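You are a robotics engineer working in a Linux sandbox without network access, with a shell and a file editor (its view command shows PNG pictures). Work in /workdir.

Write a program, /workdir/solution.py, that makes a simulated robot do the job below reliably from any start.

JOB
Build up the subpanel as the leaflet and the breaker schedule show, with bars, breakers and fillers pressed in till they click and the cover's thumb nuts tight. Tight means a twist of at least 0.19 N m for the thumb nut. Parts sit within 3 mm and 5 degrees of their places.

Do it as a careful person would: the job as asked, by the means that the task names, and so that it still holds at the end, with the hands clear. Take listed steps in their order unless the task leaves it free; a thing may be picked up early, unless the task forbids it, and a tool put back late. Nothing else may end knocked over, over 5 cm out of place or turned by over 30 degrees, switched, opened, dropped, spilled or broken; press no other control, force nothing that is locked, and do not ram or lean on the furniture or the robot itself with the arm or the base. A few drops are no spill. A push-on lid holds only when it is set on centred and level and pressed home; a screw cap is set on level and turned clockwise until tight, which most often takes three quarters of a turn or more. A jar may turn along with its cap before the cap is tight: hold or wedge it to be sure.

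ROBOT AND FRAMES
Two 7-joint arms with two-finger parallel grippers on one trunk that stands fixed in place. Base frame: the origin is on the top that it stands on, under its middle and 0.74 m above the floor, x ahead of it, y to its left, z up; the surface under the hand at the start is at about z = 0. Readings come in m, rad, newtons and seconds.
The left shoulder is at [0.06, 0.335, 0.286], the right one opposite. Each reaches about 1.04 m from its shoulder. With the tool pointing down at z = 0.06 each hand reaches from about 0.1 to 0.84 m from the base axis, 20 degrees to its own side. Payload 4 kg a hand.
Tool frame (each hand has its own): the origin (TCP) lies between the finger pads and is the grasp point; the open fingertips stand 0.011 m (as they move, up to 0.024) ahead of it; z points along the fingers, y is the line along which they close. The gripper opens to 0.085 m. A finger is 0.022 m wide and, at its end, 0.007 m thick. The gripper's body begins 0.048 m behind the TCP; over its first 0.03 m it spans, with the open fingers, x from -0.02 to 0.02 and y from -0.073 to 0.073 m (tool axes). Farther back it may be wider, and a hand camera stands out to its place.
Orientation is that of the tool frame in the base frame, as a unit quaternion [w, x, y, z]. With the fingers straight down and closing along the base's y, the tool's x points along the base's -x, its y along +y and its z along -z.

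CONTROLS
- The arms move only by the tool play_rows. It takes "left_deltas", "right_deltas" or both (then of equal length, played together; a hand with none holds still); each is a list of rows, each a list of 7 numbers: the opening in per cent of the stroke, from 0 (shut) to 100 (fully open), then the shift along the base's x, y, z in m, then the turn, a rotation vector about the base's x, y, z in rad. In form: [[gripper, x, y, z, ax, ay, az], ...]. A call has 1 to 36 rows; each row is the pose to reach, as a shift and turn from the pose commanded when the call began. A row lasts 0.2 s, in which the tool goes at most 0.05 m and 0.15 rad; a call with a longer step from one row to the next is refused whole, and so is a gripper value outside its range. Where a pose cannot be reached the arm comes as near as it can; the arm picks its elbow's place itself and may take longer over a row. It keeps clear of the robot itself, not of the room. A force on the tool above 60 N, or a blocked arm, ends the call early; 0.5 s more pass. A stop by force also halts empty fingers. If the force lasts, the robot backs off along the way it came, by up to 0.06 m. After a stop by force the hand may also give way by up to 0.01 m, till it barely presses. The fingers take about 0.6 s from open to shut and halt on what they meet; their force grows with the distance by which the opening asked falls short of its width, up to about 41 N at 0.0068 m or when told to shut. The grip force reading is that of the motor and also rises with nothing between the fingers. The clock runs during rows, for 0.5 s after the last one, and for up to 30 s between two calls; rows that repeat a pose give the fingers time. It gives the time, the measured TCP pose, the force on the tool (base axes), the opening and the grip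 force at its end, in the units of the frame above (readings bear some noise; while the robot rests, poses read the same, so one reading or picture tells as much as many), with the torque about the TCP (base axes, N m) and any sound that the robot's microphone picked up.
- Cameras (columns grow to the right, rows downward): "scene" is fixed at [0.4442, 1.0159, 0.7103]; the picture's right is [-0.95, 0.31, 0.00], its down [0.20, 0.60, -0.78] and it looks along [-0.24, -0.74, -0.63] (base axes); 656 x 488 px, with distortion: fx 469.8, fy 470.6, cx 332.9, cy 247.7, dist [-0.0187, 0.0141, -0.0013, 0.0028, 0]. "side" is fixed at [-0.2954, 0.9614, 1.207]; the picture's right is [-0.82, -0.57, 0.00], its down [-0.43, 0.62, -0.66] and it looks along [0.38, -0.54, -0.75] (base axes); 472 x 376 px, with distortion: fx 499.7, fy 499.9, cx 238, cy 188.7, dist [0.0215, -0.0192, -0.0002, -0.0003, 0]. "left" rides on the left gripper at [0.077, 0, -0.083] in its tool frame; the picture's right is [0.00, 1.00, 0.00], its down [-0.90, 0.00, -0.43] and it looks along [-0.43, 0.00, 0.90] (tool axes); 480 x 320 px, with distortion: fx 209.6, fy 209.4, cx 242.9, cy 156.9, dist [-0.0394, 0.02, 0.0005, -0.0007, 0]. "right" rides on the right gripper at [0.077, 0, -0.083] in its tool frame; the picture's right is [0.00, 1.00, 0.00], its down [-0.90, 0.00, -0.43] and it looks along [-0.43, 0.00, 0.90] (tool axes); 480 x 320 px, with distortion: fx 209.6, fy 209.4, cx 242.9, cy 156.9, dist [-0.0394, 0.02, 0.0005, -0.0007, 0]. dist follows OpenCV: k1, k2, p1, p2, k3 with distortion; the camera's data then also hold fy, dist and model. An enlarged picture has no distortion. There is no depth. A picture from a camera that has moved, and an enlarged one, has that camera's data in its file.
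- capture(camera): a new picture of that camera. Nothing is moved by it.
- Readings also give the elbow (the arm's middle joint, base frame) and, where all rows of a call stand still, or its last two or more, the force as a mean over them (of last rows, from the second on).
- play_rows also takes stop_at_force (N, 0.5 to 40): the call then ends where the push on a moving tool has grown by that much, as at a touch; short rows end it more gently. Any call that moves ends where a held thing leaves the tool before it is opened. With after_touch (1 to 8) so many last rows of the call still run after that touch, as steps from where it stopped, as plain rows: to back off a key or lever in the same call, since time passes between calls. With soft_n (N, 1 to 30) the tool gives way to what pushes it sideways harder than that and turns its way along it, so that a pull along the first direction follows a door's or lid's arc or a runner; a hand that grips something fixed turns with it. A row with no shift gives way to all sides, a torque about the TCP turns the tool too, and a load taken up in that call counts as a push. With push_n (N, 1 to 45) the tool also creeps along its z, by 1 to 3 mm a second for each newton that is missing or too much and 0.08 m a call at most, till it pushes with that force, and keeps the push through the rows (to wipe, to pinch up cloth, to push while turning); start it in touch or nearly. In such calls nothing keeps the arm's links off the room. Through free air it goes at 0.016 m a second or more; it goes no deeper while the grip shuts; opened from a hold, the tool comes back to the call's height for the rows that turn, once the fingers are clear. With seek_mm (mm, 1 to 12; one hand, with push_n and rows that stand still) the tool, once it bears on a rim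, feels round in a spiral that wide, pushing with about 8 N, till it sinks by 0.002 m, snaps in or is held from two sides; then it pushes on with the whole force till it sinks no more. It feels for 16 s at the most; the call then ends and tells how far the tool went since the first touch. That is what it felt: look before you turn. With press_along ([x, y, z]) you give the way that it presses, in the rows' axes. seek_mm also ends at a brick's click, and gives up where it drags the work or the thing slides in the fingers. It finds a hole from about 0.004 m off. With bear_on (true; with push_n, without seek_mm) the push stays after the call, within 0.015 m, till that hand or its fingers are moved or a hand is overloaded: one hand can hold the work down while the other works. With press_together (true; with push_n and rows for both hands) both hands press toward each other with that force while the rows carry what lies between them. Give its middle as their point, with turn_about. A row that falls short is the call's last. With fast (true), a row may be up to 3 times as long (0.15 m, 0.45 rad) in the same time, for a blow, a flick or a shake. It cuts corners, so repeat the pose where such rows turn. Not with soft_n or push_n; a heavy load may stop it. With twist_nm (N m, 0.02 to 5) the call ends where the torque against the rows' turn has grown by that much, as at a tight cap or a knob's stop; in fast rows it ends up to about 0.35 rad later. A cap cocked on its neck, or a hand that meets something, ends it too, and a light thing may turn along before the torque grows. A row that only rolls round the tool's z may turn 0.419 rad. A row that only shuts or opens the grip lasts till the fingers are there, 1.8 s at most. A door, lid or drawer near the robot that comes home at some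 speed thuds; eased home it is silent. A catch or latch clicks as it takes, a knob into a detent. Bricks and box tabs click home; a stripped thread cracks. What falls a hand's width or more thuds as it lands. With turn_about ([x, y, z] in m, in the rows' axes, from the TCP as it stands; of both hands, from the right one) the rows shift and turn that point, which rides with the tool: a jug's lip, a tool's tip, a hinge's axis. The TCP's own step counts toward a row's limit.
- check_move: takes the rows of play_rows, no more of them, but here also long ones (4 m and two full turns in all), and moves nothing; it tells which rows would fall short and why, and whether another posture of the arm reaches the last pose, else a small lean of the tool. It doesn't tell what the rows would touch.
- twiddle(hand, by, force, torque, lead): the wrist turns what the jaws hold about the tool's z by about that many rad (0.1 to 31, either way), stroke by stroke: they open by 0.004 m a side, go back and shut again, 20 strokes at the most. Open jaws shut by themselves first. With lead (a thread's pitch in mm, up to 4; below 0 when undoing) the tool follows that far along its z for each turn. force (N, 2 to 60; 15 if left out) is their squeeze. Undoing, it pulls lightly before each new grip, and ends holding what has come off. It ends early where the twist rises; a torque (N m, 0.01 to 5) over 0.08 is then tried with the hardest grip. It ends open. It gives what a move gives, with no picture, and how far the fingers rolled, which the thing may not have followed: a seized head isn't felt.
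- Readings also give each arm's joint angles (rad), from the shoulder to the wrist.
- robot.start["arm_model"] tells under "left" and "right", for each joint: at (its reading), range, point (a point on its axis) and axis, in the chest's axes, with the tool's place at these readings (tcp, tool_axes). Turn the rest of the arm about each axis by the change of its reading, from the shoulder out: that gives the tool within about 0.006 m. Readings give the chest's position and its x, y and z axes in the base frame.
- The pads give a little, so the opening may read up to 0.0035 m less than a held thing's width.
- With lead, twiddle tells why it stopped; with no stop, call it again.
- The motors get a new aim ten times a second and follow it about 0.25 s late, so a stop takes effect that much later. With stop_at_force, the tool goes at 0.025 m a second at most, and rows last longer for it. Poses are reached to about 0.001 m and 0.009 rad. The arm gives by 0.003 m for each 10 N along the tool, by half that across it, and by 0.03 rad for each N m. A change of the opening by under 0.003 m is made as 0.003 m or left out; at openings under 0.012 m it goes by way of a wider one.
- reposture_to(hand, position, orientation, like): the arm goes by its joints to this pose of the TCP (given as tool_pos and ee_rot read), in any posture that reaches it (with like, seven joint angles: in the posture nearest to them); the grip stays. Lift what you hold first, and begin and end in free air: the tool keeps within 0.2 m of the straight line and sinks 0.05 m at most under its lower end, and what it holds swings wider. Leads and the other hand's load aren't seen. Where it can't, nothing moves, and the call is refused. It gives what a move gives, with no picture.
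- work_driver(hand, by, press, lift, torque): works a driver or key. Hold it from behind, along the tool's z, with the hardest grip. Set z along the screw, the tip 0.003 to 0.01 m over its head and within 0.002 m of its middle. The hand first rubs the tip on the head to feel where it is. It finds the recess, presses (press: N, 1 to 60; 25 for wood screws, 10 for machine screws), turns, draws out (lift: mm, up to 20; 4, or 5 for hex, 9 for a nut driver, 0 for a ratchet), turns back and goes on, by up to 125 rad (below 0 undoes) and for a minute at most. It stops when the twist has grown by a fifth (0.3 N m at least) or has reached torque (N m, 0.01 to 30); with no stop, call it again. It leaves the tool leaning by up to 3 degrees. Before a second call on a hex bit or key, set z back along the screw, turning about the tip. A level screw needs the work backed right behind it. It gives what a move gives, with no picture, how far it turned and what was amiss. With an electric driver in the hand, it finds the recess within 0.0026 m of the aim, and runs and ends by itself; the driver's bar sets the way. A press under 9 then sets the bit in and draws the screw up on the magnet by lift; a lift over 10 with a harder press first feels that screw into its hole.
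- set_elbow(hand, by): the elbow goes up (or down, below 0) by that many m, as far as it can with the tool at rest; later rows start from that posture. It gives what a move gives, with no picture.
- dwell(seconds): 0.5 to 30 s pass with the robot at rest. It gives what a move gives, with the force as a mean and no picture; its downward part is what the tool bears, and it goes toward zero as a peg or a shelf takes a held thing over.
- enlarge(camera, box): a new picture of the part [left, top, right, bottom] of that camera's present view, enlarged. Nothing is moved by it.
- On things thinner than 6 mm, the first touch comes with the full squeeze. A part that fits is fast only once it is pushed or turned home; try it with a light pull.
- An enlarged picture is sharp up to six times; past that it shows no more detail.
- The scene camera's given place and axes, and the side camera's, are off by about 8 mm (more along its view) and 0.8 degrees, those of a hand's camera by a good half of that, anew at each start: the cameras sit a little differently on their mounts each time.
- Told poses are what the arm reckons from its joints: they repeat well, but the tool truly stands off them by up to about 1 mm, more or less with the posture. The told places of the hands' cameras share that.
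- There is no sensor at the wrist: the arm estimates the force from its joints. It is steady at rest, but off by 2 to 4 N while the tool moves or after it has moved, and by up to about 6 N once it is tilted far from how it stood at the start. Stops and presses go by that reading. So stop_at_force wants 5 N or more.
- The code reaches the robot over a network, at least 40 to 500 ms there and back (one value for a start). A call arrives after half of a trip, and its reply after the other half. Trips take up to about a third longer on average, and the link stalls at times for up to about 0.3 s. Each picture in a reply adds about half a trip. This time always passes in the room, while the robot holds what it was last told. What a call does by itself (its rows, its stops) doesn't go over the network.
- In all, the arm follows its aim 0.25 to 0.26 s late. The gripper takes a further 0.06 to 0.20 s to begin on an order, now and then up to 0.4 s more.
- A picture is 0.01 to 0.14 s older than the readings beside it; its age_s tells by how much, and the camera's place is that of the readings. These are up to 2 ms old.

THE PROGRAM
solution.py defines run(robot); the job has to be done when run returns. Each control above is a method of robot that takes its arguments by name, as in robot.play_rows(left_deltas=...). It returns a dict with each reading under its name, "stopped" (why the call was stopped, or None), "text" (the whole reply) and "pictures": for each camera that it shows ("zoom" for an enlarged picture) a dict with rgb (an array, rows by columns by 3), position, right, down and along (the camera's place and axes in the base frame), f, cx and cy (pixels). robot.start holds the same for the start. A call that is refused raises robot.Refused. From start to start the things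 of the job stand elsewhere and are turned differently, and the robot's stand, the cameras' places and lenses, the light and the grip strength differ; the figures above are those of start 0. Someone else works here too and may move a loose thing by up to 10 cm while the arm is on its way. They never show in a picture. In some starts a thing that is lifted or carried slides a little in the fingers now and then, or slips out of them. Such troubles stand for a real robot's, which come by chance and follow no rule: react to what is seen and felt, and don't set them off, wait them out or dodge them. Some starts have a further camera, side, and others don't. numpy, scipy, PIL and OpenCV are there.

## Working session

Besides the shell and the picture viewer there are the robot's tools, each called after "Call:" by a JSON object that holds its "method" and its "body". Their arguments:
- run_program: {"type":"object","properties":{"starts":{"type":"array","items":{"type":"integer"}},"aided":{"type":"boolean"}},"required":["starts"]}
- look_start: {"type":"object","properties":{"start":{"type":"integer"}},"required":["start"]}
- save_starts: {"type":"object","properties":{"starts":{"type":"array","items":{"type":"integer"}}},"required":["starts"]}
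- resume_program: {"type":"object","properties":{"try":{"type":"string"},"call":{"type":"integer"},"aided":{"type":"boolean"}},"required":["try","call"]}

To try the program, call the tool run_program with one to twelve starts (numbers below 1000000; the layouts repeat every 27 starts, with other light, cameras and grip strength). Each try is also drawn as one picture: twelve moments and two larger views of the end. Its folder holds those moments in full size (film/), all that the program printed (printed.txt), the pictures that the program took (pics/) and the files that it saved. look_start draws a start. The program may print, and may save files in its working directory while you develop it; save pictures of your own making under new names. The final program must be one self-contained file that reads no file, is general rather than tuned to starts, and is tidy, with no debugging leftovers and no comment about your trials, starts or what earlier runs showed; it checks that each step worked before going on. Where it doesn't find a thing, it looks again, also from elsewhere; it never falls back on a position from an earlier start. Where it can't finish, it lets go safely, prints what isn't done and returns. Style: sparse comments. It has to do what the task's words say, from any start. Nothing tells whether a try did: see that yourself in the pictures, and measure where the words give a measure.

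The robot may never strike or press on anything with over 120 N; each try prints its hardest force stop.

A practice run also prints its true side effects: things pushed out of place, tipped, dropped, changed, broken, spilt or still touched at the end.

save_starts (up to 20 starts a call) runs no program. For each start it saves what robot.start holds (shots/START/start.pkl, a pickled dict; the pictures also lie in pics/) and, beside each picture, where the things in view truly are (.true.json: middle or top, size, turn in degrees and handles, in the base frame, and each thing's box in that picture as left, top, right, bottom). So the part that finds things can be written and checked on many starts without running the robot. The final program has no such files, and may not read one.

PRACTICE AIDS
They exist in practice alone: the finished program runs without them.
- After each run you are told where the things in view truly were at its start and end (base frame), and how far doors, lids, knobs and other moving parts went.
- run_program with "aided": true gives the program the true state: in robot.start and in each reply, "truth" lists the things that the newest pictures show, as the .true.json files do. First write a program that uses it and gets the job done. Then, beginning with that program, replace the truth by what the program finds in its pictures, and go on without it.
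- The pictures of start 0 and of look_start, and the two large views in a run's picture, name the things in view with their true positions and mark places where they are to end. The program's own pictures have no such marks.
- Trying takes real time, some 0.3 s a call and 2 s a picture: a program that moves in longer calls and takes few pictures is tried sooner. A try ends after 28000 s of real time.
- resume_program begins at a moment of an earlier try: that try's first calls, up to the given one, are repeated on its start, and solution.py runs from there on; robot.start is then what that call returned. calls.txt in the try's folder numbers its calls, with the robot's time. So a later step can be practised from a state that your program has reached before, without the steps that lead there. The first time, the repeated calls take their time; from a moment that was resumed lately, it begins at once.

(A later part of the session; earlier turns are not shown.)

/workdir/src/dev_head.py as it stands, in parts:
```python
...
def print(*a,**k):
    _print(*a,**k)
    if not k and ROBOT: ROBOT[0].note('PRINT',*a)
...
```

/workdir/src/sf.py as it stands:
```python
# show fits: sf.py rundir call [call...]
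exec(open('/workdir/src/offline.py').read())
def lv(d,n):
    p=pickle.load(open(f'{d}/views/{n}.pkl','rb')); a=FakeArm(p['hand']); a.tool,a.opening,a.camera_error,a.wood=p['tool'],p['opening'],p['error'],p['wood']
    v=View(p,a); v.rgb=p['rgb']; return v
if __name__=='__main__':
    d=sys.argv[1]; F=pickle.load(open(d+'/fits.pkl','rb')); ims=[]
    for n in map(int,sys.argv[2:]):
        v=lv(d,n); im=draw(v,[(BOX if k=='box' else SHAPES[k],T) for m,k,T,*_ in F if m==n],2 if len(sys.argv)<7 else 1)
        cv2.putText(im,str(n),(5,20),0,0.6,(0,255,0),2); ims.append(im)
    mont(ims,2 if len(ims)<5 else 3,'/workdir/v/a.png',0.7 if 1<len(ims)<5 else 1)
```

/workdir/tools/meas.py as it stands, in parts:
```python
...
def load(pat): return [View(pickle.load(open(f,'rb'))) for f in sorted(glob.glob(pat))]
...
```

```bash
cd /workdir && for r in 034_start139 034_start140 034_start150 034_start158 032_start133; do echo "== $r"; grep -n "snap\|pop\|STEP" runs/$r/trace.txt | cut -c1-190; done; grep -l pop runs/033*/trace.txt runs/03[012]*/trace.txt
```

```text
== 034_start139
127:    STEP 0 cable entry
179:    STEP 1 cable entry
231:    STEP 2 neutral bar
299:265 609s play r press<press_home<tamp p[ 321.3 -432.7   51.1] F[-6.  0. 39.] w0.0 {'heard': 'snap'}
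302:    STEP 3 ground bar
362:317 725s play r press<press_home<seat p[ 292.3 -627.8   44.8] F[-5.  5. 36.] w8.1 {'heard': 'snap'}
366:    STEP 4 60 A breaker
469:405 913s play r press<press_home<seat p[ 358.4 -479.7   82.3] F[-6.  2. 33.] w40.0 {'heard': 'snap'}
473:    STEP 5 15 A breaker
514:440 986s play r press<press_home<seat p[ 358.5 -517.8   82.7] F[-7.  4. 35.] w40.0 {'heard': 'snap'}
518:    STEP 6 20 A breaker
578:491 1089s play r press<press_home<seat p[ 358.4 -543.9   82.5] F[-6.  1. 34.] w40.0 {'heard': 'snap'}
582:    STEP 7 10 A breaker
644:544 1199s play r press<press_home<seat p[ 358.4 -568.8   82.5] F[-5.  6. 33.] w40.0 {'heard': 'snap'}
648:    STEP 8 20 A breaker
707:594 1305s play r press<press_home<seat p[ 280.6 -491.6   82.6] F[-5.  4. 34.] w40.0 {'heard': 'snap'}
711:    STEP 9 30 A breaker
737:617 1357s play r press<press_home<seat p[ 280.6 -530.9   82.5] F[-5.  6. 33.] w40.0 {'heard': 'snap'}
741:    STEP 10 15 A breaker
805:671 1472s play r press<press_home<seat p[ 280.2 -567.7   82.6] F[-5.  4. 33.] w40.0 {'heard': 'snap'}
809:    STEP 11 20 A breaker
853:709 1550s play r press<press_home<seat p[ 280.3 -593.8   82.6] F[-5.  6. 35.] w40.0 {'heard': 'snap'}
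857:    STEP 12 cover
887:    STEP 13 filler
908:750 1633s play r feel<lower<seat p[ 356.8 -593.1   92.6] F[1. 1. 3.] w30.0 {'heard': 'pop'}
910:751 1635s play r press<press_home<seat p[ 357.3 -593.2   90.2] F[-5.  4. 36.] w30.0 {'heard': 'snap, snap'}
914:    STEP 14 filler
940:774 1690s play r press<press_home<seat p[ 280.3 -465.5   90.6] F[-2.  7. 37.] w30.0 {'heard': 'snap'}
944:    STEP 15 thumb nut
992:    STEP 16 thumb nut
== 034_start140
124:    STEP 0 cable entry
194:    STEP 1 cable entry
223:    STEP 2 neutral bar
489:427 1019s play r press<press_home<seat p[ 343.3 -281.3   42.9] F[-7. -1. 34.] w8.1 {'heard': 'snap'}
493:    STEP 3 ground bar
573:496 1170s play r press<press_home<seat p[ 342.3 -477.2   42.9] F[-8.  2. 36.] w8.1 {'heard': 'snap'}
577:    STEP 4 60 A breaker
618:531 1232s play r press<press_home<seat p[ 358.6 -329.4   82.4] F[-6. -5. 32.] w40.0 {'heard': 'snap'}
622:    STEP 5 15 A breaker
666:569 1299s play r press<press_home<seat p[ 358.6 -367.3   82.4] F[-8. -0. 34.] w40.0 {'heard': 'snap'}
670:    STEP 6 20 A breaker
729:619 1388s play r press<press_home<seat p[ 358.5 -392.1   83.6] F[-5. -2. 28.] w40.0 {'heard': 'snap'}
733:    STEP 7 10 A breaker
774:654 1452s play r press<press_home<seat p[ 358.9 -418.    82.6] F[-6. -0. 36.] w40.0 {'heard': 'snap'}
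778:    STEP 8 20 A breaker
830:698 1537s play r press<lower<seat p[ 280.8 -345.9   94.1] F[-2. -3. -1.] w40.0 {'stopped': 'stopped in row 9 (right hand): it sank and bears again, or is held from two sides; the command
832:699 1538s play r feel<seat<bring p[ 280.5 -345.8   95.3] F[-2. -3.  2.] w40.0 {'stopped': "stopped in row 2 (right hand): the force on the tool changed by as much as was asked; the comma
836:    STEP 9 30 A breaker
906:757 1635s play r press<press_home<seat p[ 281.  -384.6   84.3] F[-3.  1. 33.] w40.0 {'heard': 'snap'}
910:    STEP 10 15 A breaker
972:810 1729s play r press<press_home<seat p[ 280.8 -423.7   84.3] F[-2. -0. 32.] w40.0 {'heard': 'snap'}
976:    STEP 11 20 A breaker
1036:860 1820s play r press<press_home<seat p[ 280.8 -443.5   82.3] F[-7. -0. 35.] w40.0 {'heard': 'snap'}
1040:    STEP 12 cover
1070:    STEP 13 filler
1111:917 1920s play r press<press_home<seat p[ 358.1 -443.1   90. ] F[-8.  1. 36.] w30.0 {'heard': 'snap'}
1115:    STEP 14 filler
1152:948 1974s play r press<press_home<seat p[ 280.2 -310.8   91.8] F[-4. -4. 36.] w30.0 {'heard': 'snap'}
1156:    STEP 15 thumb nut
1241:    STEP 16 thumb nut
== 034_start150
138:    STEP 0 cable entry
169:    STEP 1 cable entry
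198:    STEP 2 neutral bar
236:212 478s play r press<press_home<seat p[ 343.4 -182.2   44.2] F[-7. -3. 35.] w7.9 {'heard': 'snap'}
240:    STEP 3 ground bar
297:262 579s play r press<press_home<seat p[ 343.  -378.6   43.5] F[-6. -0. 35.] w7.9 {'heard': 'snap'}
301:    STEP 4 60 A breaker
342:297 648s play r press<press_home<seat p[ 359.1 -231.6   82.6] F[-8. -2. 34.] w40.0 {'heard': 'snap'}
346:    STEP 5 15 A breaker
389:334 716s play r press<press_home<seat p[ 359.1 -267.4   83.1] F[-10.   2.  34.] w40.0 {'heard': 'snap'}
393:    STEP 6 20 A breaker
460:392 834s play l press<press_home<seat p[ 359.  -287.9   86.1] F[-6. 14. 33.] w40.0 {'heard': 'snap'}
464:    STEP 7 10 A breaker
509:431 909s play r press<press_home<seat p[ 358.9 -317.8   83.3] F[-6. -4. 35.] w40.0 {'heard': 'snap'}
513:    STEP 8 20 A breaker
576:485 1019s play l press<press_home<seat p[ 280.4 -241.9   82.7] F[-3. 16. 33.] w40.0 {'heard': 'snap'}
580:    STEP 9 30 A breaker
625:524 1095s play r press<press_home<seat p[ 281.2 -276.2   85.8] F[-3.  1. 35.] w40.0 {'heard': 'snap'}
629:    STEP 10 15 A breaker
688:574 1193s play r press<press_home<seat p[ 281.4 -313.3   85.7] F[-3. -2. 33.] w40.0 {'heard': 'snap'}
689:575 1196s play r set_grip<let_go<seat p[ 281.5 -313.3   86.6] F[-1. -1. -0.] w46.0 {'heard': 'pop'}
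692:    STEP 11 20 A breaker
734:610 1264s play r press<press_home<seat p[ 280.7 -347.8   85. ] F[-3.  1. 32.] w40.0 {'heard': 'snap'}
738:    STEP 12 cover
768:    STEP 13 filler
803:662 1375s play r press<lower<seat p[ 357.1 -340.8   92. ] F[ 1.  0. -1.] w30.0 {'stopped': 'stopped in row 9 (right hand): it sank and bears again, or is held from two sides; the command
805:663 1377s play r feel<seat<bring p[ 356.7 -341.   121.7] F[-1. -1. -1.] w30.0 {'heard': 'snap, snap'}
856:702 1440s play r feel<lower<seat p[ 359.8 -344.2   92.2] F[-1.  1. -1.] w30.0 {'stopped': "stopped in row 4 (right hand): the force on the tool changed by as much as was asked; the comma
872:713 1469s play r travel<reach<set_down p[ 392.1 -675.3  129.3] F[-0. -0. -1.] w31.2 {'heard': 'pop'}
969:786 1610s play r press<lower<seat p[ 358.4 -337.5  110.6] F[-1. -1. -0.] w30.0 {'stopped': 'stopped in row 9 (right hand): it sank and bears again, or is held from two sides; the command
1020:824 1676s play r press<lower<seat p[ 356.1 -341.3  110.3] F[-1. -0.  0.] w30.0 {'stopped': 'stopped in row 9 (right hand): it sank and bears again, or is held from two sides; the comman
== 034_start158
111:    STEP 0 cable entry
140:    STEP 1 cable entry
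169:    STEP 2 neutral bar
210:185 474s play l press<press_home<seat p[344.3 118.2  43.9] F[-6.  5. 34.] w8.0 {'heard': 'snap'}
214:    STEP 3 ground bar
250:217 553s play l press<press_home<seat p[344.2 -78.2  43.2] F[-8. 12. 35.] w8.0 {'heard': 'snap'}
254:    STEP 4 60 A breaker
313:267 654s play l press<press_home<seat p[359.3  71.   82.9] F[-4.  6. 33.] w39.9 {'heard': 'snap'}
317:    STEP 5 15 A breaker
382:322 787s play l press<press_home<seat p[359.4  37.4  84.3] F[-7.  5. 34.] w39.9 {'heard': 'snap, pop'}
383:323 789s play l set_grip<let_go<seat p[359.2  37.5  84.2] F[ 1. -0.  2.] w46.4 {'heard': 'snap'}
386:    STEP 6 20 A breaker
472:396 944s play r press<press_home<seat p[359.5   8.3  82.5] F[-10.  -9.  33.] w39.9 {'heard': 'snap'}
476:    STEP 7 10 A breaker
617:518 1312s play r press<press_home<seat p[359.2 -17.8  82.4] F[-6. -8. 35.] w39.9 {'heard': 'snap'}
621:    STEP 8 20 A breaker
674:562 1400s play l press<press_home<seat p[281.3  57.9  82.7] F[-5.  6. 34.] w39.9 {'heard': 'snap'}
678:    STEP 9 30 A breaker
739:614 1514s play l press<press_home<seat p[281.2  18.9  82.8] F[-3.  6. 30.] w39.9 {'heard': 'snap'}
743:    STEP 10 15 A breaker
785:650 1590s play r press<press_home<seat p[281.1 -18.   82.6] F[-2. -9. 34.] w39.9 {'heard': 'snap'}
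789:    STEP 11 20 A breaker
855:707 1702s play l press<press_home<seat p[281.4 -43.2  82.6] F[-4. 10. 33.] w39.9 {'heard': 'snap'}
859:    STEP 12 cover
889:    STEP 13 filler
912:749 1781s play l press<press_home<seat p[359.9 -44.1  90.3] F[-6. 10. 33.] w30.0 {'heard': 'snap'}
916:    STEP 14 filler
966:792 1868s play l press<press_home<seat p[282.   82.8  90.4] F[-4.  7. 34.] w30.0 {'heard': 'snap'}
970:    STEP 15 thumb nut
1055:    STEP 16 thumb nut
== 032_start133
95:    STEP 0 cable entry
145:    STEP 1 cable entry
198:    STEP 2 neutral bar
243:213 537s play r press<press_home<seat p[294.4 218.8  43.7] F[ -7. -17.  35.] w8.0 {'heard': 'snap'}
247:    STEP 3 ground bar
286:248 614s play l press<press_home<seat p[294.8  21.4  43.8] F[-3.  8. 34.] w8.0 {'heard': 'snap'}
290:    STEP 4 60 A breaker
353:302 728s play l press<press_home<seat p[359.  170.2  83.3] F[-4.  3. 33.] w40.0 {'heard': 'snap'}
357:    STEP 5 15 A breaker
449:381 923s play l press<press_home<seat p[359.1 132.7  83.2] F[-4.  3. 32.] w40.0 {'heard': 'snap'}
453:    STEP 6 20 A breaker
518:437 1039s play l press<press_home<seat p[359.1 106.9  83. ] F[-2.  6. 33.] w40.0 {'heard': 'snap'}
522:    STEP 7 10 A breaker
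586:492 1158s play r feel<seat<bring p[358.4  83.1 112.6] F[ 2. -5. -4.] w40.0 {'heard': 'pop'}
587:493 1159s play r travel<reach<lower p[358.4  83.7 169.2] F[ 2. -1. -3.] w40.0 {'heard': 'pop, snap'}
597:500 1172s play r press<press_home<seat p[358.8  82.   83.2] F[ -7. -11.  34.] w40.0 {'heard': 'snap'}
601:    STEP 8 20 A breaker
646:539 1252s play l press<press_home<seat p[281.1 158.5  83. ] F[-2.  1. 34.] w40.0 {'heard': 'snap'}
650:    STEP 9 30 A breaker
692:575 1331s play l press<press_home<seat p[280.9 119.7  84.2] F[-4.  4. 33.] w40.0 {'heard': 'snap'}
696:    STEP 10 15 A breaker
738:611 1410s play l press<press_home<seat p[281.2  81.6  83.7] F[-3.  4. 34.] w40.0 {'heard': 'snap'}
742:    STEP 11 20 A breaker
788:651 1498s play l press<press_home<seat p[281.   56.5  83. ] F[-4.  5. 34.] w40.0 {'heard': 'snap'}
792:    STEP 12 cover
825:    STEP 13 filler
851:699 1593s play l press<press_home<seat p[359.1  55.5  90.9] F[-4.  5. 34.] w30.0 {'heard': 'snap'}
855:    STEP 14 filler
878:719 1636s play l press<press_home<seat p[281.1 178.1  93.3] F[-3.  2. 34.] w30.0 {'heard': 'snap'}
882:    STEP 15 thumb nut
928:    STEP 16 thumb nut
runs/032_start115/trace.txt
runs/032_start122/trace.txt
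runs/032_start133/trace.txt
```

```bash
cd /workdir && cat > src/t33.py <<'E'
import pickle,glob,sys,re,numpy as np
from scipy.spatial.transform import Rotation
np.set_printoptions(precision=1,suppress=True,linewidth=200)
rows=[]
for d in sorted(glob.glob('runs/03[24]_*')):
    try: log=pickle.load(open(d+'/log.pkl','rb'))
    except Exception as e: continue
    log=[l for l in log if isinstance(l[2],dict)]
    for i,(n,k,r) in enumerate(log[:-1]):
        if k.get('push_n',0)>=35 and 'snap' in str(r.get('heard')):
            h='left' if 'left_deltas' in k else 'right'
            n2,k2,r2=log[i+1]
            if n2!='play_rows': continue
            w,x,y,z=r[h+'_ee_rot']; R=Rotation.from_quat([x,y,z,w]); R2=Rotation.from_quat(np.roll(r2[h+'_ee_rot'],-1))
            lean=np.degrees(np.arccos(-R.as_matrix()[2,2]))
            rows.append((round(lean),round(r[h+'_grip_width']*1000),d[5:],r['n'],(np.array(r2[h+'_tool_pos'])-r[h+'_tool_pos'])*1000,np.degrees((R2*R.inv()).as_rotvec()),np.array(r[h+'_wrist_force']),np.array(r[h+'_ft_torque'])*10,r.get('heard'),r2.get('heard')))
rows.sort(key=lambda r:(r[1],r[0]))
for r in rows:
    if r[0]>5 or r[-1] or r[3]%4==0: print(*r)
E
python3 src/t33.py; python3 - <<'E'
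import pickle
log=pickle.load(open('/workdir/runs/034_start144/log.pkl','rb'))
for n,k,r in log:
    if isinstance(r,dict) and r['n'] in (710,711): print(k if n!='x' else '', r['text'][:1500])
E
```

```text
{'right_deltas': [[0.0, 0.0, 0.0, 0.0, 0.0, 0.0, 0.0], [0.0, 0.0, 0.0, 0.0, 0.0, 0.0, 0.0], [0.0, 0.0, 0.0, 0.0, 0.0, 0.0, 0.0], [0.0, 0.0, 0.0, 0.0, 0.0, 0.0, 0.0], [0.0, 0.0, 0.0, 0.0, 0.0, 0.0, 0.0], [0.0, 0.0, 0.0, 0.0, 0.0, 0.0, 0.0], [0.0, 0.0, 0.0, 0.0, 0.0, 0.0, 0.0], [0.0, 0.0, 0.0, 0.0, 0.0, 0.0, 0.0], [0.0, 0.0, 0.0, 0.0, 0.0, 0.0, 0.0]], 'push_n': 35, 'press_along': [0, 0, -1]} time_s: 1389.2
left_tool_pos: [0.1175, 0.6552, 0.2996]
left_ee_rot: [0.001, 0.966, 0.259, 0.0]
left_wrist_force: [0.2, 0.4, 2.1]
left_mean force: [0.2, 0.49, 2.06]
left_ft_torque: [-0.24, 0.08, -0.04]
left_grip_width: 0.082
left_gripper_force: 0.1
left_joint angles: [-1.375, 0.073, 0.028, 1.808, -0.003, 1.262, 0.881]
left_elbow: [0.0613, 0.3609, 0.7052]
right_tool_pos: [0.281, -0.347, 0.0852]
right_ee_rot: [0.073, -0.702, 0.705, 0.074]
right_wrist_force: [-0.5, 3.3, 32.1]
right_mean force: [-0.46, 3.06, 30.45]
right_ft_torque: [0.12, 0.34, 0.13]
right_grip_width: 0.04
right_gripper_force: 35.2
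right_joint angles: [-0.405, 0.325, -0.059, 2.487, -0.428, 0.438, -0.831]
right_elbow: [0.1808, -0.388, 0.6851]
right joints allow a turn about the tool's z of: [3.665, -6.283]
chest position: [-0.0, -0.0, 0.2858]
chest axes: [[1.0, 0.0, 0.0003], [0.0, 1.0, -0.0004], [-0.0003, 0.0004, 1.0]]
heard: snap
{'right_deltas': [[54.11764705882352, 0.0, 0.0, 0.0, 0.0, 0.0, 0.0], [54.11764705882352, 0.0, 0.0, 0.0, 0.0, 0.0, 0.0]]} time_s: 1391.2
left_tool_pos: [0.1175, 0.6551, 0.2998]
left_ee_rot: [0.001, 0.966, 0.259, 0.0]
left_wrist_force: [-0.4, 1.2, 2.6]
left_mean force: [-0.29, 1.19, 2.63]
left_ft_torque: [-0.38, 0.0, 0.06]
left_grip_width: 0.082
left_gripper_force: 0.1
left_joint angles: [-1.375, 0.073, 0.028, 1.808, -0.003, 1.262, 0.881]
left_elbow: [0.0613, 0.3609, 0.7052]
right_tool_pos: [0.281, -0.3473, 0.0862]
right_ee_rot: [0.073, -0.702, 0.705, 0.074]
right_wrist_force: [1.4, 0.3, -0.3]
right_mean force: [1.42, 0.33, -0.17]
right_ft_torque: [0.01, 0.2, -0.02]
right_grip_width: 0.0464
right_gripper_force: 0.0
right_joint angles: [-0.403, 0.319, -0.056, 2.485, -0.424, 0.445, -0.833]
right_elbow: [0.1789, -0.387, 0.6849]
right joints allow a turn about the tool's z of: [3.665, -6.283]
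chest position: [0.0001, -0.0001, 0.2858]
chest axes: [[1.0, 0.0, 0.0], [0.0, 1.0, 0.0], [0.0, 0.0, 1.0]]
heard: pop/workdir/src/t33.py:15: RuntimeWarning: invalid value encountered in arccos
  lean=np.degrees(np.arccos(-R.as_matrix()[2,2]))
Traceback (most recent call last):
  File "/workdir/src/t33.py", line 16, in <module>
    rows.append((round(lean),round(r[h+'_grip_width']*1000),d[5:],r['n'],(np.array(r2[h+'_tool_pos'])-r[h+'_tool_pos'])*1000,np.degrees((R2*R.inv()).as_rotvec()),np.array(r[h+'_wrist_force']),np.array(r[h+'_ft_torque'])*10,r.get('heard'),r2.get('heard')))
                 ~~~~~^^^^^^
ValueError: cannot convert float NaN to integer
```

```bash
cd /workdir && sed -i 's/np.arccos(-R.as_matrix()\[2,2\])/np.arccos(min(1,-R.as_matrix()[2,2]))/' src/t33.py && python3 src/t33.py | cut -c1-170
```

```text
0 8 032_start133 248 [0.1 0.1 0.1] [ 0.2  0.  -0.1] [-2.9  8.1 33.9] [ 1.5  6.5 -0.1] snap None
0 8 034_start140 496 [0. 0. 0.] [0.1 0.  0. ] [-8.   1.5 35.7] [ 2.6 -0.6  0.6] snap None
0 8 034_start147 276 [-0.1  0.   0. ] [0. 0. 0.] [-3.7 -0.9 33.8] [-0.1  4.2  0. ] snap None
0 8 034_start150 212 [-0.1  0.   0. ] [0. 0. 0.] [-6.6 -3.3 35.2] [1.7 1.3 1.3] snap None
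1 8 032_start115 197 [ 0.1 -0.2  0.8] [-0.   0.1 -0.1] [-6.9  3.3 36.4] [-0.7 -1.1 -0.5] snap pop
1 8 032_start115 248 [ 0.1  0.  -0.1] [ 0.   0.1 -0. ] [-4.7  8.1 34.5] [ 2.3 -0.1  1.7] snap None
4 8 034_start161 260 [-0.2  0.   0.2] [ 0.2  0.  -0.1] [-7.6 10.2 43.6] [ 3.5 -0.7 -0.4] snap None
10 8 032_start111 213 [-0.2  0.   0. ] [-0.  -0.1  0. ] [-1.2  1.1 32.3] [-0.9  0.9 -0.3] snap None
10 8 032_start126 318 [-0.1  0.   0. ] [ 0.  -0.1  0.1] [-7.3  4.8 35.6] [1.  0.6 1.9] snap None
10 8 034_start147 326 [-0.1  0.2 -1.1] [-0.1 -0.1  0. ] [-4.3  0.9 35.3] [ 3.   6.9 -1.1] snap None
11 8 032_start111 263 [-0.3  0.   0.1] [ 0.1 -0.2 -0. ] [-3.5  5.6 33.5] [ 2.3 -0.2  0.2] snap None
11 8 034_start139 317 [-0.1  0.  -1.3] [-0.   0.2 -0. ] [-5.1  4.8 35.6] [2.1 3.4 0.2] snap None
11 8 034_start155 284 [-0.1  0.2  0. ] [-0.  -0.  -0.1] [-3.9  3.3 34.2] [0.1 2.4 1.1] snap None
0 30 032_start115 792 [-0.3 -0.1  0. ] [0.1 0.1 0. ] [ -6.1 -11.7  34.2] [-2.2 -0.6  0.3] snap None
0 30 032_start122 640 [ 0.  -0.4 -0.1] [0.2 0.  0.2] [-5.4  2.3 35.6] [0.6 1.7 0.8] snap, pop snap
0 30 032_start122 664 [-0.4 -0.1 -0.2] [0. 0. 0.] [ -4.6 -13.2  35.5] [-1.7 -2.3 -0.3] snap None
0 30 032_start126 704 [-0.3  0.1  0. ] [ 0.1 -0.1 -0. ] [-6.6  5.4 35.4] [ 2.2  4.3 -0.1] snap None
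0 30 032_start132 768 [-0.7  0.4 -0.1] [ 0.1 -0.1  0. ] [-3.8  5.2 34.9] [2.3 1.4 1.6] snap None
0 30 034_start136 596 [-0.3 -0.3  0. ] [0. 0. 0.] [-5.5 -6.5 33.7] [ 3.   3.7 -0.2] snap None
0 30 034_start136 616 [-0.3 -0.2  0. ] [0. 0. 0.] [-0.7 -7.9 33.2] [2.4 5.9 0.7] snap None
0 30 034_start143 732 [-0.5  0.1  0. ] [0. 0. 0.] [-4.1  1.3 34.6] [-1.8  4.4 -1.4] snap None
0 30 034_start155 652 [-0.2  0.2 -0.1] [0. 0. 0.] [-6.8  3.  33.9] [-2.9  0.9  2.3] snap None
0 30 034_start158 792 [-0.3  0.3 -0.1] [-0.1  0.1  0.2] [-3.5  7.4 34.1] [0.  3.9 3. ] snap None
0 30 034_start161 780 [-0.3 -0.3 -0.2] [0. 0. 0.] [ -4.9 -11.2  34.1] [-1.5  1.3  1.1] snap None
1 30 032_start126 724 [-0.5  0.5 -0.1] [0.3 0.  0. ] [-5.   1.6 34.6] [ 2.1  2.6 -2.4] snap None
1 30 034_start137 748 [-0.4  0.2 -0.1] [-0.1 -0.1  0. ] [-8.7 -1.6 35.2] [2.7 2.1 0.2] snap None
1 30 034_start155 680 [-0.5 -0.1 -0.1] [0. 0. 0.] [-1.5 -2.1 35.3] [-2.4  3.1  1.4] snap None
12 30 032_start133 719 [-0.2  0.  -0.1] [0. 0. 0.] [-2.9  2.3 34.2] [4.9 0.9 3. ] snap None
12 30 034_start140 948 [-0.2  0.2  0.1] [ 0.1 -0.1  0.1] [-3.9 -3.9 35.8] [-0.5  1.3  1.2] snap None
13 30 032_start111 680 [ 0.4 -0.4 -0.2] [0. 0. 0.] [-4.2 14.6 35.8] [ 4.3 -1.7 -0.3] snap None
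13 30 034_start137 770 [-0.4 -0.1 -0.1] [-0.   0.   0.1] [-1.8  0.6 34.1] [-1.8  0.2  0.6] snap None
13 30 034_start147 798 [-0.2 -0.1  0. ] [ 0.1  0.1 -0. ] [-4.   0.3 36.6] [ 0.3  1.9 -1.2] snap None
13 30 034_start161 756 [-0.4  0.3  0. ] [-0.   0.  -0.1] [-7.4  6.6 36.8] [ 3.2 -1.3 -1.5] snap None
0 40 032_start111 348 [-0.1  0.   0. ] [0. 0. 0.] [-5.2  1.9 33.5] [-0.7 -0.3 -0.4] snap None
0 40 032_start115 360 [-0.4  0.3 -0.1] [-0.2  0.   0.1] [-6.5  3.  34.2] [-1.3  2.6  0.3] snap None
0 40 032_start115 652 [-0.1  0.1  0.1] [ 0.1 -0.1  0. ] [ -7.3 -14.1  33.9] [-2.  -2.1  0.5] snap None
0 40 032_start121 296 [-0.1 -0.1 -0.1] [0. 0. 0.] [ -6.2 -12.1  34.4] [ 0.   1.3 -1.3] snap None
0 40 032_start121 332 [0.  0.3 0. ] [-0.2 -0.   0. ] [-7.1  8.2 35.3] [ 0.   1.6 -1.1] snap None
0 40 032_start121 420 [ 0.   0.1 -0.1] [0. 0. 0.] [-2.5  7.  32.2] [ 0.   0.3 -0.4] snap None
0 40 032_start126 376 [-0.1  0.  -0.1] [0. 0. 0.] [-8.   3.4 33.7] [ 1.9  1.3 -0.6] snap None
0 40 032_start126 460 [-0.1  0.1  0. ] [0. 0. 0.] [-7.4  3.6 34.4] [0.8 2.  0.5] snap None
0 40 032_start126 536 [ 0.   0.  -0.1] [-0.   0.2  0. ] [-1.8  4.9 35. ] [ 0.   2.3 -1.3] snap None
0 40 032_start126 624 [-0.1  0.   0. ] [0. 0. 0.] [-4.9  4.3 35.2] [3.1 1.7 0.3] snap None
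0 40 032_start132 708 [-0.1  0.   0. ] [0. 0. 0.] [ -4.7 -10.   34.4] [ 0.9  0.1 -1.6] snap None
0 40 032_start133 500 [-0.1 -0.1 -0.1] [0. 0. 0.] [ -7.3 -11.1  34.4] [-3.4  2.6  0.4] snap None
0 40 034_start136 304 [-0.1 -0.1 -0.1] [0. 0. 0.] [-5.9 -6.7 34.9] [-1.7  6.1  0.8] snap None
0 40 034_start136 504 [-0.1 -0.1 -0.1] [0. 0. 0.] [-2.6 -9.3 32.2] [ 2.2  3.2 -2.7] snap None
0 40 034_start139 440 [-0.1  0.1 -0.1] [ 0.2  0.  -0. ] [-6.6  4.3 34.8] [0.1 3.4 0.4] snap None
0 40 034_start139 544 [-0.1  0.1 -0.1] [0. 0. 0.] [-5.3  5.5 32.8] [ 0.8  3.8 -0.1] snap None
0 40 034_start140 860 [-0.1  0.   0. ] [0. 0. 0.] [-7.  -0.2 34.6] [3.  0.1 1. ] snap None
0 40 034_start147 380 [-0.1  0.   0. ] [0. 0. 0.] [-6.9  0.5 31.9] [-4.   4.5  0. ] snap None
0 40 034_start147 436 [-0.2  0.1 -0.1] [0. 0. 0.] [-9.1  1.5 34.9] [0.  3.2 0.1] snap None
0 40 034_start147 556 [-0.1  0.  -0.1] [0. 0. 0.] [-4.4  3.6 33.3] [-2.9  5.7  0.5] snap None
0 40 034_start158 396 [-0.1 -0.1 -0.1] [0. 0. 0.] [-9.5 -9.2 32.7] [-3.4 -1.3  0.2] snap None
0 40 034_start161 336 [-0.1  0.1 -0.1] [0. 0. 0.] [-7.3  5.1 34.8] [ 1.  -0.8  0.8] snap None
1 40 032_start122 464 [ 0.   0.1 -0.1] [ 0.1 -0.1  0. ] [-4.2  2.6 35.3] [-0.1  4.   1.3] snap None
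1 40 034_start161 444 [-0.1  0.  -0.1] [0. 0. 0.] [-7.   5.9 34.8] [ 1.   0.8 -0.7] snap None
11 40 034_start143 688 [0.  0.1 0. ] [0. 0. 0.] [-1.8  1.8 34.5] [-0.2  4.3 -0.8] snap None
12 40 032_start111 524 [0.  0.1 0. ] [0. 0. 0.] [ 0.5 -0.2 32.9] [1.1 1.  0.1] snap None
12 40 032_start111 565 [-0.1  0.  -0.2] [0. 0. 0.] [-0.5  2.9 34.8] [ 0.9  2.3 -0.6] snap None
12 40 032_start111 600 [-0.1  0.1  0. ] [-0.1  0.1 -0.1] [ 1.4  2.4 35.2] [ 5.   2.3 -1.4] snap None
12 40 032_start132 494 [-0.1  0.  -0.1] [-0.1 -0.1  0. ] [-5.2  4.6 32.2] [3.6 4.  0.7] snap None
12 40 034_start137 533 [ 0.   0.1 -0.1] [-0.1 -0.1 -0. ] [-0.4  4.  33.5] [1.9 3.1 0.5] snap None
12 40 034_start137 586 [-0.1  0.1  0. ] [0. 0. 0.] [-4.7 -1.  32.9] [ 6.7 -0.2 -1.4] snap None
12 40 034_start137 624 [-0.1  0.1 -0.1] [ 0.   0.  -0.2] [-3.1 -0.2 35.3] [ 1.8 -2.  -0.4] snap None
12 40 034_start140 810 [ 0.   0.  -0.1] [0. 0. 0.] [-2.  -0.2 32.3] [ 2.7  1.4 -0.3] snap None
12 40 034_start144 576 [0. 0. 0.] [-0.1 -0.1  0.1] [ 0.8 -3.  33.1] [-2.6  1.7  0. ] snap None
12 40 034_start144 613 [ 0.3  0.3 -0.1] [ 0.1  0.1 -0. ] [-2.8 -3.7 34.5] [-1.5  2.4 -0.7] snap None
12 40 034_start144 710 [ 0.  -0.3  1. ] [0. 0. 0.] [-0.5  3.3 32.1] [1.2 3.4 1.3] snap pop
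12 40 034_start147 591 [-0.1  0.1 -0.1] [0. 0. 0.] [-4.   1.6 31.4] [-0.1  3.3 -0.3] snap None
12 40 034_start147 629 [0. 0. 0.] [0. 0. 0.] [-0.3 -0.5 33.6] [ 0.   2.8 -0.3] snap None
12 40 034_start147 682 [-0.1  0.1  0. ] [0. 0. 0.] [-3.1  2.4 32.7] [-0.9  4.4  0.5] snap None
12 40 034_start150 574 [0.1 0.  0.9] [-0.1 -0.1  0.1] [-2.9 -1.5 33. ] [ 2.5  0.1 -0.5] snap pop
12 40 034_start150 610 [-0.1  0.   0. ] [0. 0. 0.] [-2.8  1.  31.8] [ 0.1  0.1 -0.3] snap None
12 40 034_start155 503 [-0.1  0.  -0.1] [0. 0. 0.] [-2.1 -2.5 33.1] [-2.2  2.   0.2] snap None
12 40 034_start155 570 [ 0.1  0.  -0.1] [0.  0.  0.2] [-3.2  0.7 33.2] [-3.5 -1.3  0.9] snap None
12 40 034_start155 607 [0.  0.1 0. ] [0. 0. 0.] [-1.8  2.1 34.5] [-2.4  2.4  1.8] snap None
13 40 034_start140 757 [0. 0. 0.] [0. 0. 0.] [-2.9  0.6 32.6] [3.1 0.4 0.7] snap None
13 40 034_start143 511 [-0.2  0.8  0. ] [-0.2 -0.1  0. ] [-7.9 14.5 33.4] [ 2.8  2.4 -0.6] snap None
13 40 034_start143 550 [ 0.   0.  -0.1] [0. 0. 0.] [-4.3 -1.2 30.8] [-2.7  0.4  1.7] snap None
13 40 034_start143 649 [-0.1  0.  -0.1] [0. 0. 0.] [-3.1 -1.6 34.6] [ 0.7 -1.2  0.9] snap None
13 40 034_start144 378 [-0.2  0.2 -0.1] [-0.1 -0.1  0. ] [-6.3 16.9 33.5] [1.6 3.6 0.3] snap None
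13 40 034_start144 523 [-0.1 -0.1  0. ] [-0.  -0.2  0. ] [-2.1 -2.  33.9] [-1.   3.1  0. ] snap None
13 40 034_start150 392 [-0.3 -0.2 -0.2] [-0. -0. -0.] [-5.7 13.9 33.3] [7.2 4.5 2.1] snap None
13 40 034_start150 524 [0. 0. 0.] [0. 0. 0.] [-3.4  0.9 34.6] [-0.4  2.   1.3] snap None
13 40 034_start158 322 [-0.2  0.1 -0.1] [ 0.2 -0.2  0. ] [-6.9  4.6 34. ] [1.9 3.  0.2] snap, pop snap
24 40 032_start111 471 [ 0.   0.1 -0.1] [ 0.1 -0.1 -0. ] [ 1.  -0.8 32.4] [ 5.3  0.6 -1.4] snap None
```

```bash
cd /workdir && cat src/t32.py src/t28.py src/t4.py; sed -n 808,822p runs/034_start140/trace.txt | cut -c1-200; grep -h "load moved" runs/03[234]*/trace.txt | grep -c True; grep "load moved" runs/03[234]*/trace.txt | grep  False | cut -c1-200
```

```text
import sys; args=sys.argv[1:]; sys.argv=sys.argv[:1]; __name__='x'
exec(open('/workdir/src/sf.py').read())
d,n=args[0],int(args[1]); F=[f for f in pickle.load(open(d+'/fits.pkl','rb')) if f[0]==n][0]; v=lv(d,n); tool=v.tool; sh=SHAPES[F[1]]; P=inverse(tool)@F[3]
ims=[]
for ch in SLIDES:
    f=fit(sh,tool@ch@P,[v],GRIPPED,0.0025,tool[:3,:3]); print((ch[:3,3]*1000),((inverse(tool)@f.pose-P)[:3,3]*1000).round(1),'%.2f %.0f'%(f.support,f.evidence))
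    if ch[2,3] in (0,-0.003) and not ch[0,3]: ims.append(draw(v,[(sh,f.pose)],3,0.45))
ims.append(draw(v,[(sh,F[3]),(finger_shape(round(v.opening/MM)),tool)],3,0.45))
ims.append(draw(v,[(Shape(finger_solids(30)[:1]+finger_solids(30)[5:6],0.5),tool)],3,0.45))
mont(ims,2,'/workdir/v/a.png',0.55)
import sys; kinds=sys.argv[1].split(','); ds=sys.argv[2:]; sys.argv=sys.argv[:1]
exec(open('/workdir/src/sf.py').read().split("if __name__")[0])
for d in ds:
    F=pickle.load(open(d+'/fits.pkl','rb')); lines={int(l.split()[0]):l for l in open(d+'/trace.txt') if l[0].isdigit()}
    for n,kind,T,prior,tr in F:
        if kind in kinds and prior is not None and 'look_at_load' in lines.get(n,''):
            v=lv(d,n); sh=SHAPES[kind]; tool=v.tool; held=inverse(tool)@prior
            fs=[fit(sh,tool@c@held,[v],GRIPPED,0.0025,tool[:3,:3]) for c in SLIDES+PIVOTS]; a=likeliest(*fs[:len(SLIDES)]); b=likeliest(*fs)
            tr=tr['things'] if isinstance(tr,dict) else tr or []
            def err(P):
                c=apply(P,sh.centre); t=min((t for t in tr if KIND.get(t['name'])==kind),key=lambda t:np.linalg.norm(c-t['centre']),default=None); return t and (((t['centre']-c)*1000).round(1),t['tilt'])
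            if a is not b or a.support<0.5: print(d[-12:],n,kind,lines[n].split()[-1][-10:],'%.2f %.0f -> %.2f %.0f'%(a.support,a.evidence,b.support,b.evidence),'turn %.1f'%np.degrees(step_between(prior,b.pose)[3:]@tool[:3,1]),err(a.pose),err(b.pose),'tilt %.0f'%np.degrees(np.arccos(b.pose[2,2])))
# offline planner test on state_0.pkl files or survey dirs
exec(open('/workdir/src/offline.py').read())
import os,gzip
class C: pass
def cell_of(d,k=0):
    c=C(); c.barred=[]
    if os.path.exists(d+f'/state_{k}.pkl'):
        st=pickle.load(gzip.open(d+f'/state_{k}.pkl')); c.arms=[]
        for x in st['arms']:
            a=Arm.__new__(Arm); vars(a).update(x); a.readings=st['readings']; a.load=None; c.arms.append(a)
        c.table=Table.__new__(Table); vars(c.table).update(st['table']); c.table.clutter=c.table.clutter.astype(np.float32); c.table.parts=[Part(*p) for p in st['parts']]; c.table.built=Shape.__new__(Shape); vars(c.table.built).update(st['built']); upgrade(c.table.built); c.needed=st['rest']['needed']
    else:
        V,fa,st=load_run(d); c.arms=[Arm(Fake(st),n,st) for n in('left','right')]
        tb=c.table=Table(c.arms); tb.box=fa['right'].box; tb.parts=[Part(*a) for a in pickle.load(open(d+'/parts.pkl','rb'))]
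        tb.map_clutter(V)
    if not hasattr(c.table,'area') or c.table.area.all(): c.table.mark_out()
    c.table.posts=[(p[0],p[-1]) for p in c.table.posts]; c.table.phantoms=getattr(c.table,'phantoms',[]); c.__class__=Builder
    return c
def dry(c,stop=None):
    tb=c.table; out=[]
    for k,(name,p) in enumerate(STEPS):
        if k==stop: break
        seat=pose(p=np.array(p)*MM); txt=name[:2]+':'
        for _ in range(9):
            try: part,P,act,mv=c.choose(name,seat)
            except Trouble as e: txt+='FAIL'; part=next((q for q in tb.parts if q.name==name),None); break
            txt+=('*' if part.name!=name else '')+mv.arm.name[0].upper()+('~' if mv.grasp.play>PLAY else '')+('' if part.kind not in BREAKERS or act=='seat' or mv.grasp.width==0.076 else str(round(mv.grasp.width*1000)))+{'seat':'s','pass':'p','set down':'d','drag':'g'}[act]
            if act=='pass':
                e,T,g=P.meeting(mv.arm,mv.grasp); act,mv=P.after_pass(c.other(mv.arm),g); txt+=act[2].replace('t','d').replace('a','s')
            if act=='seat':
                lean=round(np.degrees(np.arccos(-mv.grasp.tool[2,2]))); txt+=str(lean or ''); break
            part.pose=mv.goal
        else: txt+='LOOP'
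        if part in tb.parts: tb.parts.remove(part)
        tb.built=tb.built.joined(SHAPES[KINDS[name]],seat); out.append(txt)
    return out
if __name__=='__main__':
    for d in sys.argv[1:]:
        c=cell_of(d); t=time.time(); out=dry(c)
        print(d.split('start')[-1],(c.table.box[:2,3]*100).round(),'%ds'%(time.time()-t),*out)
681 1501s play r pick<bring<install p[ 415.1 -666.2  140.2] F[-0. -1. -2.] w49.3 
682 1504s play r feel<pick<bring p[ 414.2 -666.5   71.3] F[ 0.  1. -0.] w49.3 
683 1506s play r set_grip<close<pick p[ 414.  -666.4   71.3] F[-0.  1. -1.] w40.0 
684 1507s play r rise<pick<bring p[ 413.4 -665.9  172.1] F[-1.  1. -4.] w40.0 
685 1512s play r travel<reach<lower p[ 280.2 -347.   171.8] F[-1. -1. -3.] w40.0 
686 0s chec r can_follow<reach<lower 
687 0s enla r close_up<look_at_load<lower 
    load moved [0. 0. 0. 0. 0. 0.] False true-est [-0.1 -1.8 -8.8] z0.127 tilt 6 yaw 90.0
688 0s enla r look_at_box<lower<seat 
    box moved [ 0.8 -1.  -0.4 -0.   0.   0.1] support 0.78
689 1515s play r lower<seat<bring p[ 280.6 -346.6  172.3] F[-2. -2. -2.] w40.0 
690 1518s play r feel<lower<seat p[ 281.1 -347.5   99.8] F[-1. -2. -1.] w40.0 {'stopped': "stopped in row 16 (right hand): the force on the tool changed by as much as was asked; the commanded pose now
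    lower False gap 12.5
691 1520s play r feel<seat<bring p[ 280.6 -348.3  129.6] F[-0. -1. -3.] w40.0 
692 1521s play r travel<reach<lower p[ 280.4 -346.3  172.8] F[-1. -1. -2.] w40.0 
633
runs/032_start115/trace.txt:    load moved [0. 0. 0. 0. 0. 0.] False true-est [-0.2  1.2  1.2] z0.115 tilt 0 yaw -90.0
runs/032_start132/trace.txt:    load moved [0. 0. 0. 0. 0. 0.] False true-est [ -0.4  -1.4 -10.5] z0.125 tilt 2 yaw 90.0
runs/034_start140/trace.txt:    load moved [0. 0. 0. 0. 0. 0.] False true-est [-0.1 -1.8 -8.8] z0.127 tilt 6 yaw 90.0
runs/034_start140/trace.txt:    load moved [0. 0. 0. 0. 0. 0.] False true-est [ 0.8 -2.3 -9.8] z0.127 tilt 6 yaw 90.0
runs/034_start150/trace.txt:    load moved [0. 0. 0. 0. 0. 0.] False true-est [ 1.3 -1.8 -3.1] z0.11 tilt 7 yaw -90.0
runs/034_start150/trace.txt:    load moved [0. 0. 0. 0. 0. 0.] False true-est [ 5.9 -2.9 -6.8] z0.105 tilt 6 yaw 150.0
runs/034_start161/trace.txt:    load moved [0. 0. 0. 0. 0. 0.] False true-est [ 7.9  0.5 -0.8] z0.134 tilt 18 yaw 0.0
```

```bash
cd /workdir && cat parts/15_view.py | sed -n 95,229p
```

```text
        """Indices of the shape's edge points in plain sight, and which of them lie on an outline."""
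        seen, outline = shape.visible_edges(apply(inverse(T), self.camera[:3, 3]))
        keep = self.in_sight(apply(T, shape.points[seen]), blockers)
        return seen[keep], outline[keep]

    def normals(self, points, tangents):
        uv = self.project(points)
        along = unit(self.project(points + 0.1 * MM * tangents) - uv + 1e-9)
        return uv, along[:, ::-1] * (1, -1)

    def nearest_edges(self, uv, normals, radius):
        """How far along each normal the picture's best edge lies, and how strong it is."""
        steps = np.arange(-radius - 1, radius + 1.01, 0.5)
        line, across = uv[:, None] + steps[:, None] * normals[:, None], normals[:, None, ::-1] * (1, -1)
        profile = np.mean([sample(self.edge_image, line + k * across) for k in (-1.5, 0, 1.5)], 0) / FINE
        slope = np.linalg.norm(profile[:, 2:] - profile[:, :-2], axis=2)
        before, here, after, steps = slope[:, :-2], slope[:, 1:-1], slope[:, 2:], steps[2:-2]
        merit = np.where((here >= before) & (here > after), here * np.exp(-(steps / radius) ** 2), 0)
        best = np.arange(len(uv)), merit.argmax(1)
        curve = np.minimum(before[best] - 2 * here[best] + after[best], -1e-6)
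        offsets = steps[best[1]] + np.clip(0.25 * (before[best] - after[best]) / curve, -0.5, 0.5)
        return offsets, np.where(merit[best] > 0, here[best], 0)


# support is the share of the shape's edges that the pictures bear out; evidence grows with their length.
Fit = namedtuple('Fit', 'pose support evidence information')


def fit(shape, T, views, spread, search, axes=np.eye(3), blockers=(), lead=0):
    """Moves the shape from T onto the pictures' edges.

    spread tells how far T may be off along and about the axes, search how far away edges are looked for.
    """
    basis = np.kron(np.eye(2), axes)
    prior = basis @ np.diag(np.asarray(spread, float) ** -2) @ basis.T
    first, matches, information = T @ pose(p=shape.centre), np.zeros(1), prior
    T = shifted(T, lead)
    for k, share in enumerate((1, 0.7, 0.45, 0.25, 0.12, 0.05, 0.05)):
        if k in (0, 3):
            seen = [(view, *view.open_edges(shape, T, blockers)) for view in views]
            seen = [entry for entry in seen if len(entry[1]) > 5]
        if not seen:
            break
        centre, terms = apply(T, shape.centre), []
        for view, indices, outline in seen:
            points = apply(T, shape.points[indices])
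            uv, normals = view.normals(points, shape.tangents[indices] @ T[:3, :3].T)
            local = apply(inverse(view.camera), points)
            pixel = local[:, 2].mean() / view.focal
            radius, blur = max(2, round(share * search / pixel)), max(0.8, 0.25 * MM / pixel)
            offsets, strength = view.nearest_edges(uv, normals, radius)
            rate = np.c_[normals, -(normals * local[:, :2]).sum(1) / local[:, 2]] * view.focal / local[:, 2:]
            rate = rate @ view.camera[:3, :3].T
            weight = ramp(strength, 2.5, 10) * np.where(outline, 1, 0.6) * min(1, 40 / len(uv)) / blur ** 2
            terms.append(np.c_[rate, np.cross(points - centre, rate), offsets, weight, strength,
                               np.tile([max(0.3 * radius, 0.75 * blur), blur], (len(uv), 1))])
        terms = np.vstack(terms)
        rates, (offsets, weight, strength, scale, blur) = terms[:, :6], terms[:, 6:].T
        drift, step = step_between(first, T @ pose(p=shape.centre)), np.zeros(6)
        for _ in range(5):
            weighted = rates.T * weight / (1 + ((offsets - rates @ step) / scale) ** 2)
            information = weighted @ rates + prior
            step = np.linalg.solve(information, weighted @ offsets - prior @ drift)
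        T = nudged(T, step, centre)
        matches = (np.abs(offsets - rates @ step) < blur) * ramp(strength, 2, 5)
    return Fit(T, float(matches.mean()), (matches - 0.3).sum(), information)


def likeliest(expected, *others):
    """The expected fit, unless another one is clearly better."""
    best = max(others, key=lambda found: found.evidence)
    return best if best.evidence > 1.1 * expected.evidence + 10 else expected


def search_fit(shape, T, view, spread, reach, blockers=()):
    """A fit for when T may be off by up to reach: it is begun from the best shifts in the picture."""
    indices, _ = view.open_edges(shape, T, blockers)
    uv, normals = view.normals(apply(T, shape.points[indices]), shape.tangents[indices] @ T[:3, :3].T)
    directions = np.round(np.arctan2(normals[:, 1], normals[:, 0]) * 8 / np.pi).astype(int) % 8
    pixel = abs(apply(inverse(view.camera), apply(T, shape.centre))[2]) / view.focal
    steps = np.linspace(-reach, reach, 25) / pixel
    shifts = np.stack(np.meshgrid(steps, steps), -1)
    u, v = np.moveaxis(np.clip(np.round(uv + shifts[:, :, None]).astype(int), 0, view.size - 1), -1, 0)
    scores = view.slopes(min(6, 0.3 * (steps[1] - steps[0])))[directions, v, u].sum(2)
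    peaks = scores == cv2.dilate(scores, np.ones((3, 3)))
    moves = shifts[peaks][np.argsort(-scores[peaks])[:3]] * pixel @ view.camera[:3, :2].T
    return max((fit(shape, T, [view], spread, 0.003, blockers=blockers, lead=move) for move in moves),
               key=lambda found: found.evidence)


def refit(shape, T, view, near, far, reach, blockers=()):
    """A fit with the spread near, unless one with the spread far is clearly better."""
    close = fit(shape, T, [view], near, 0.002, blockers=blockers)
    return close if close.support > 0.85 else likeliest(close, search_fit(shape, T, view, far, reach, blockers))


def outline_match(shape, T, views, blockers=()):
    """Near 1 where the shape's outline parts foreground from wood. Low down, a part may mirror the wood."""
    terms = []
    for view in views:
        indices, outline = view.open_edges(shape, T, blockers)
        indices, eye = indices[outline], view.camera[:3, 3]
        points = apply(T, shape.points[indices])
        out = unit(np.cross(shape.tangents[indices] @ T[:3, :3].T, points - eye))
        out *= np.sign((out * ((shape.n1 + shape.n2)[indices] @ T[:3, :3].T)).sum(1))[:, None]
        inset = np.maximum(2 * MM, 3 * np.linalg.norm(points - eye, axis=1, keepdims=True) / view.focal)
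        within, beyond = points - inset * out, points + 2.5 * MM * out
        tests = [(beyond, shape, T)] + [(p, *blocker) for p in (within, beyond) for blocker in blockers]
        free = ~np.any([other.hides(apply(inverse(place), eye + 1.5 * (p - eye)), apply(inverse(place), eye))
                        for p, other, place in tests], 0)
        inside, outside = (sample(view.foreground, view.project(p[free])) for p in (within, beyond))
        terms.append(np.maximum(inside, 0.6 * ramp(points[free, 2], 0.006, 0.002)) - outside)
    terms = np.concatenate(terms + [[]])
    return terms.sum() / (len(terms) + 5)


def tone(views, shape, T, ranges, blockers):
    """Brightness, warmth and greenness against the wood's, of the faces of a block of the shape (mm)."""
    low, high = np.array(ranges, float).T * MM
    spots = np.array(list(itertools.product((0.3, 0.4, 0.6, 0.7), repeat=3)))
    values, weights = [], []
    for (view, tones), axis, side in itertools.product([(view, view.tones()) for view in views], range(3), (0, 1)):
        points = low + (high - low) * np.unique(np.where(np.arange(3) == axis, side, spots), axis=0)
        normal, eye = np.eye(3)[axis] * (2 * side - 1), apply(inverse(T), view.camera[:3, 3])
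        points = points[~shape.hides(points + 0.5 * MM * normal, eye) & view.in_sight(apply(T, points), blockers)]
        facing, uv = unit(eye - low) @ normal, view.project(apply(T, points))
        if facing > 0.3 and len(points):
            values.append(np.median(sample(tones, uv), 0) - view.arm.wood)
            weights.append(len(points) * facing ** 2 * (1.3 + T[2, :3] @ normal) ** 2)
    return np.average(values, 0, weights) if values else np.full(3, np.nan)


def wood_tone(views):
    pixels = np.vstack([view.tones()[::4, ::4].reshape(-1, 3) for view in views])
    return np.median(pixels[pixels[:, 1] > np.percentile(pixels[:, 1], 8) + 0.3], 0)
```

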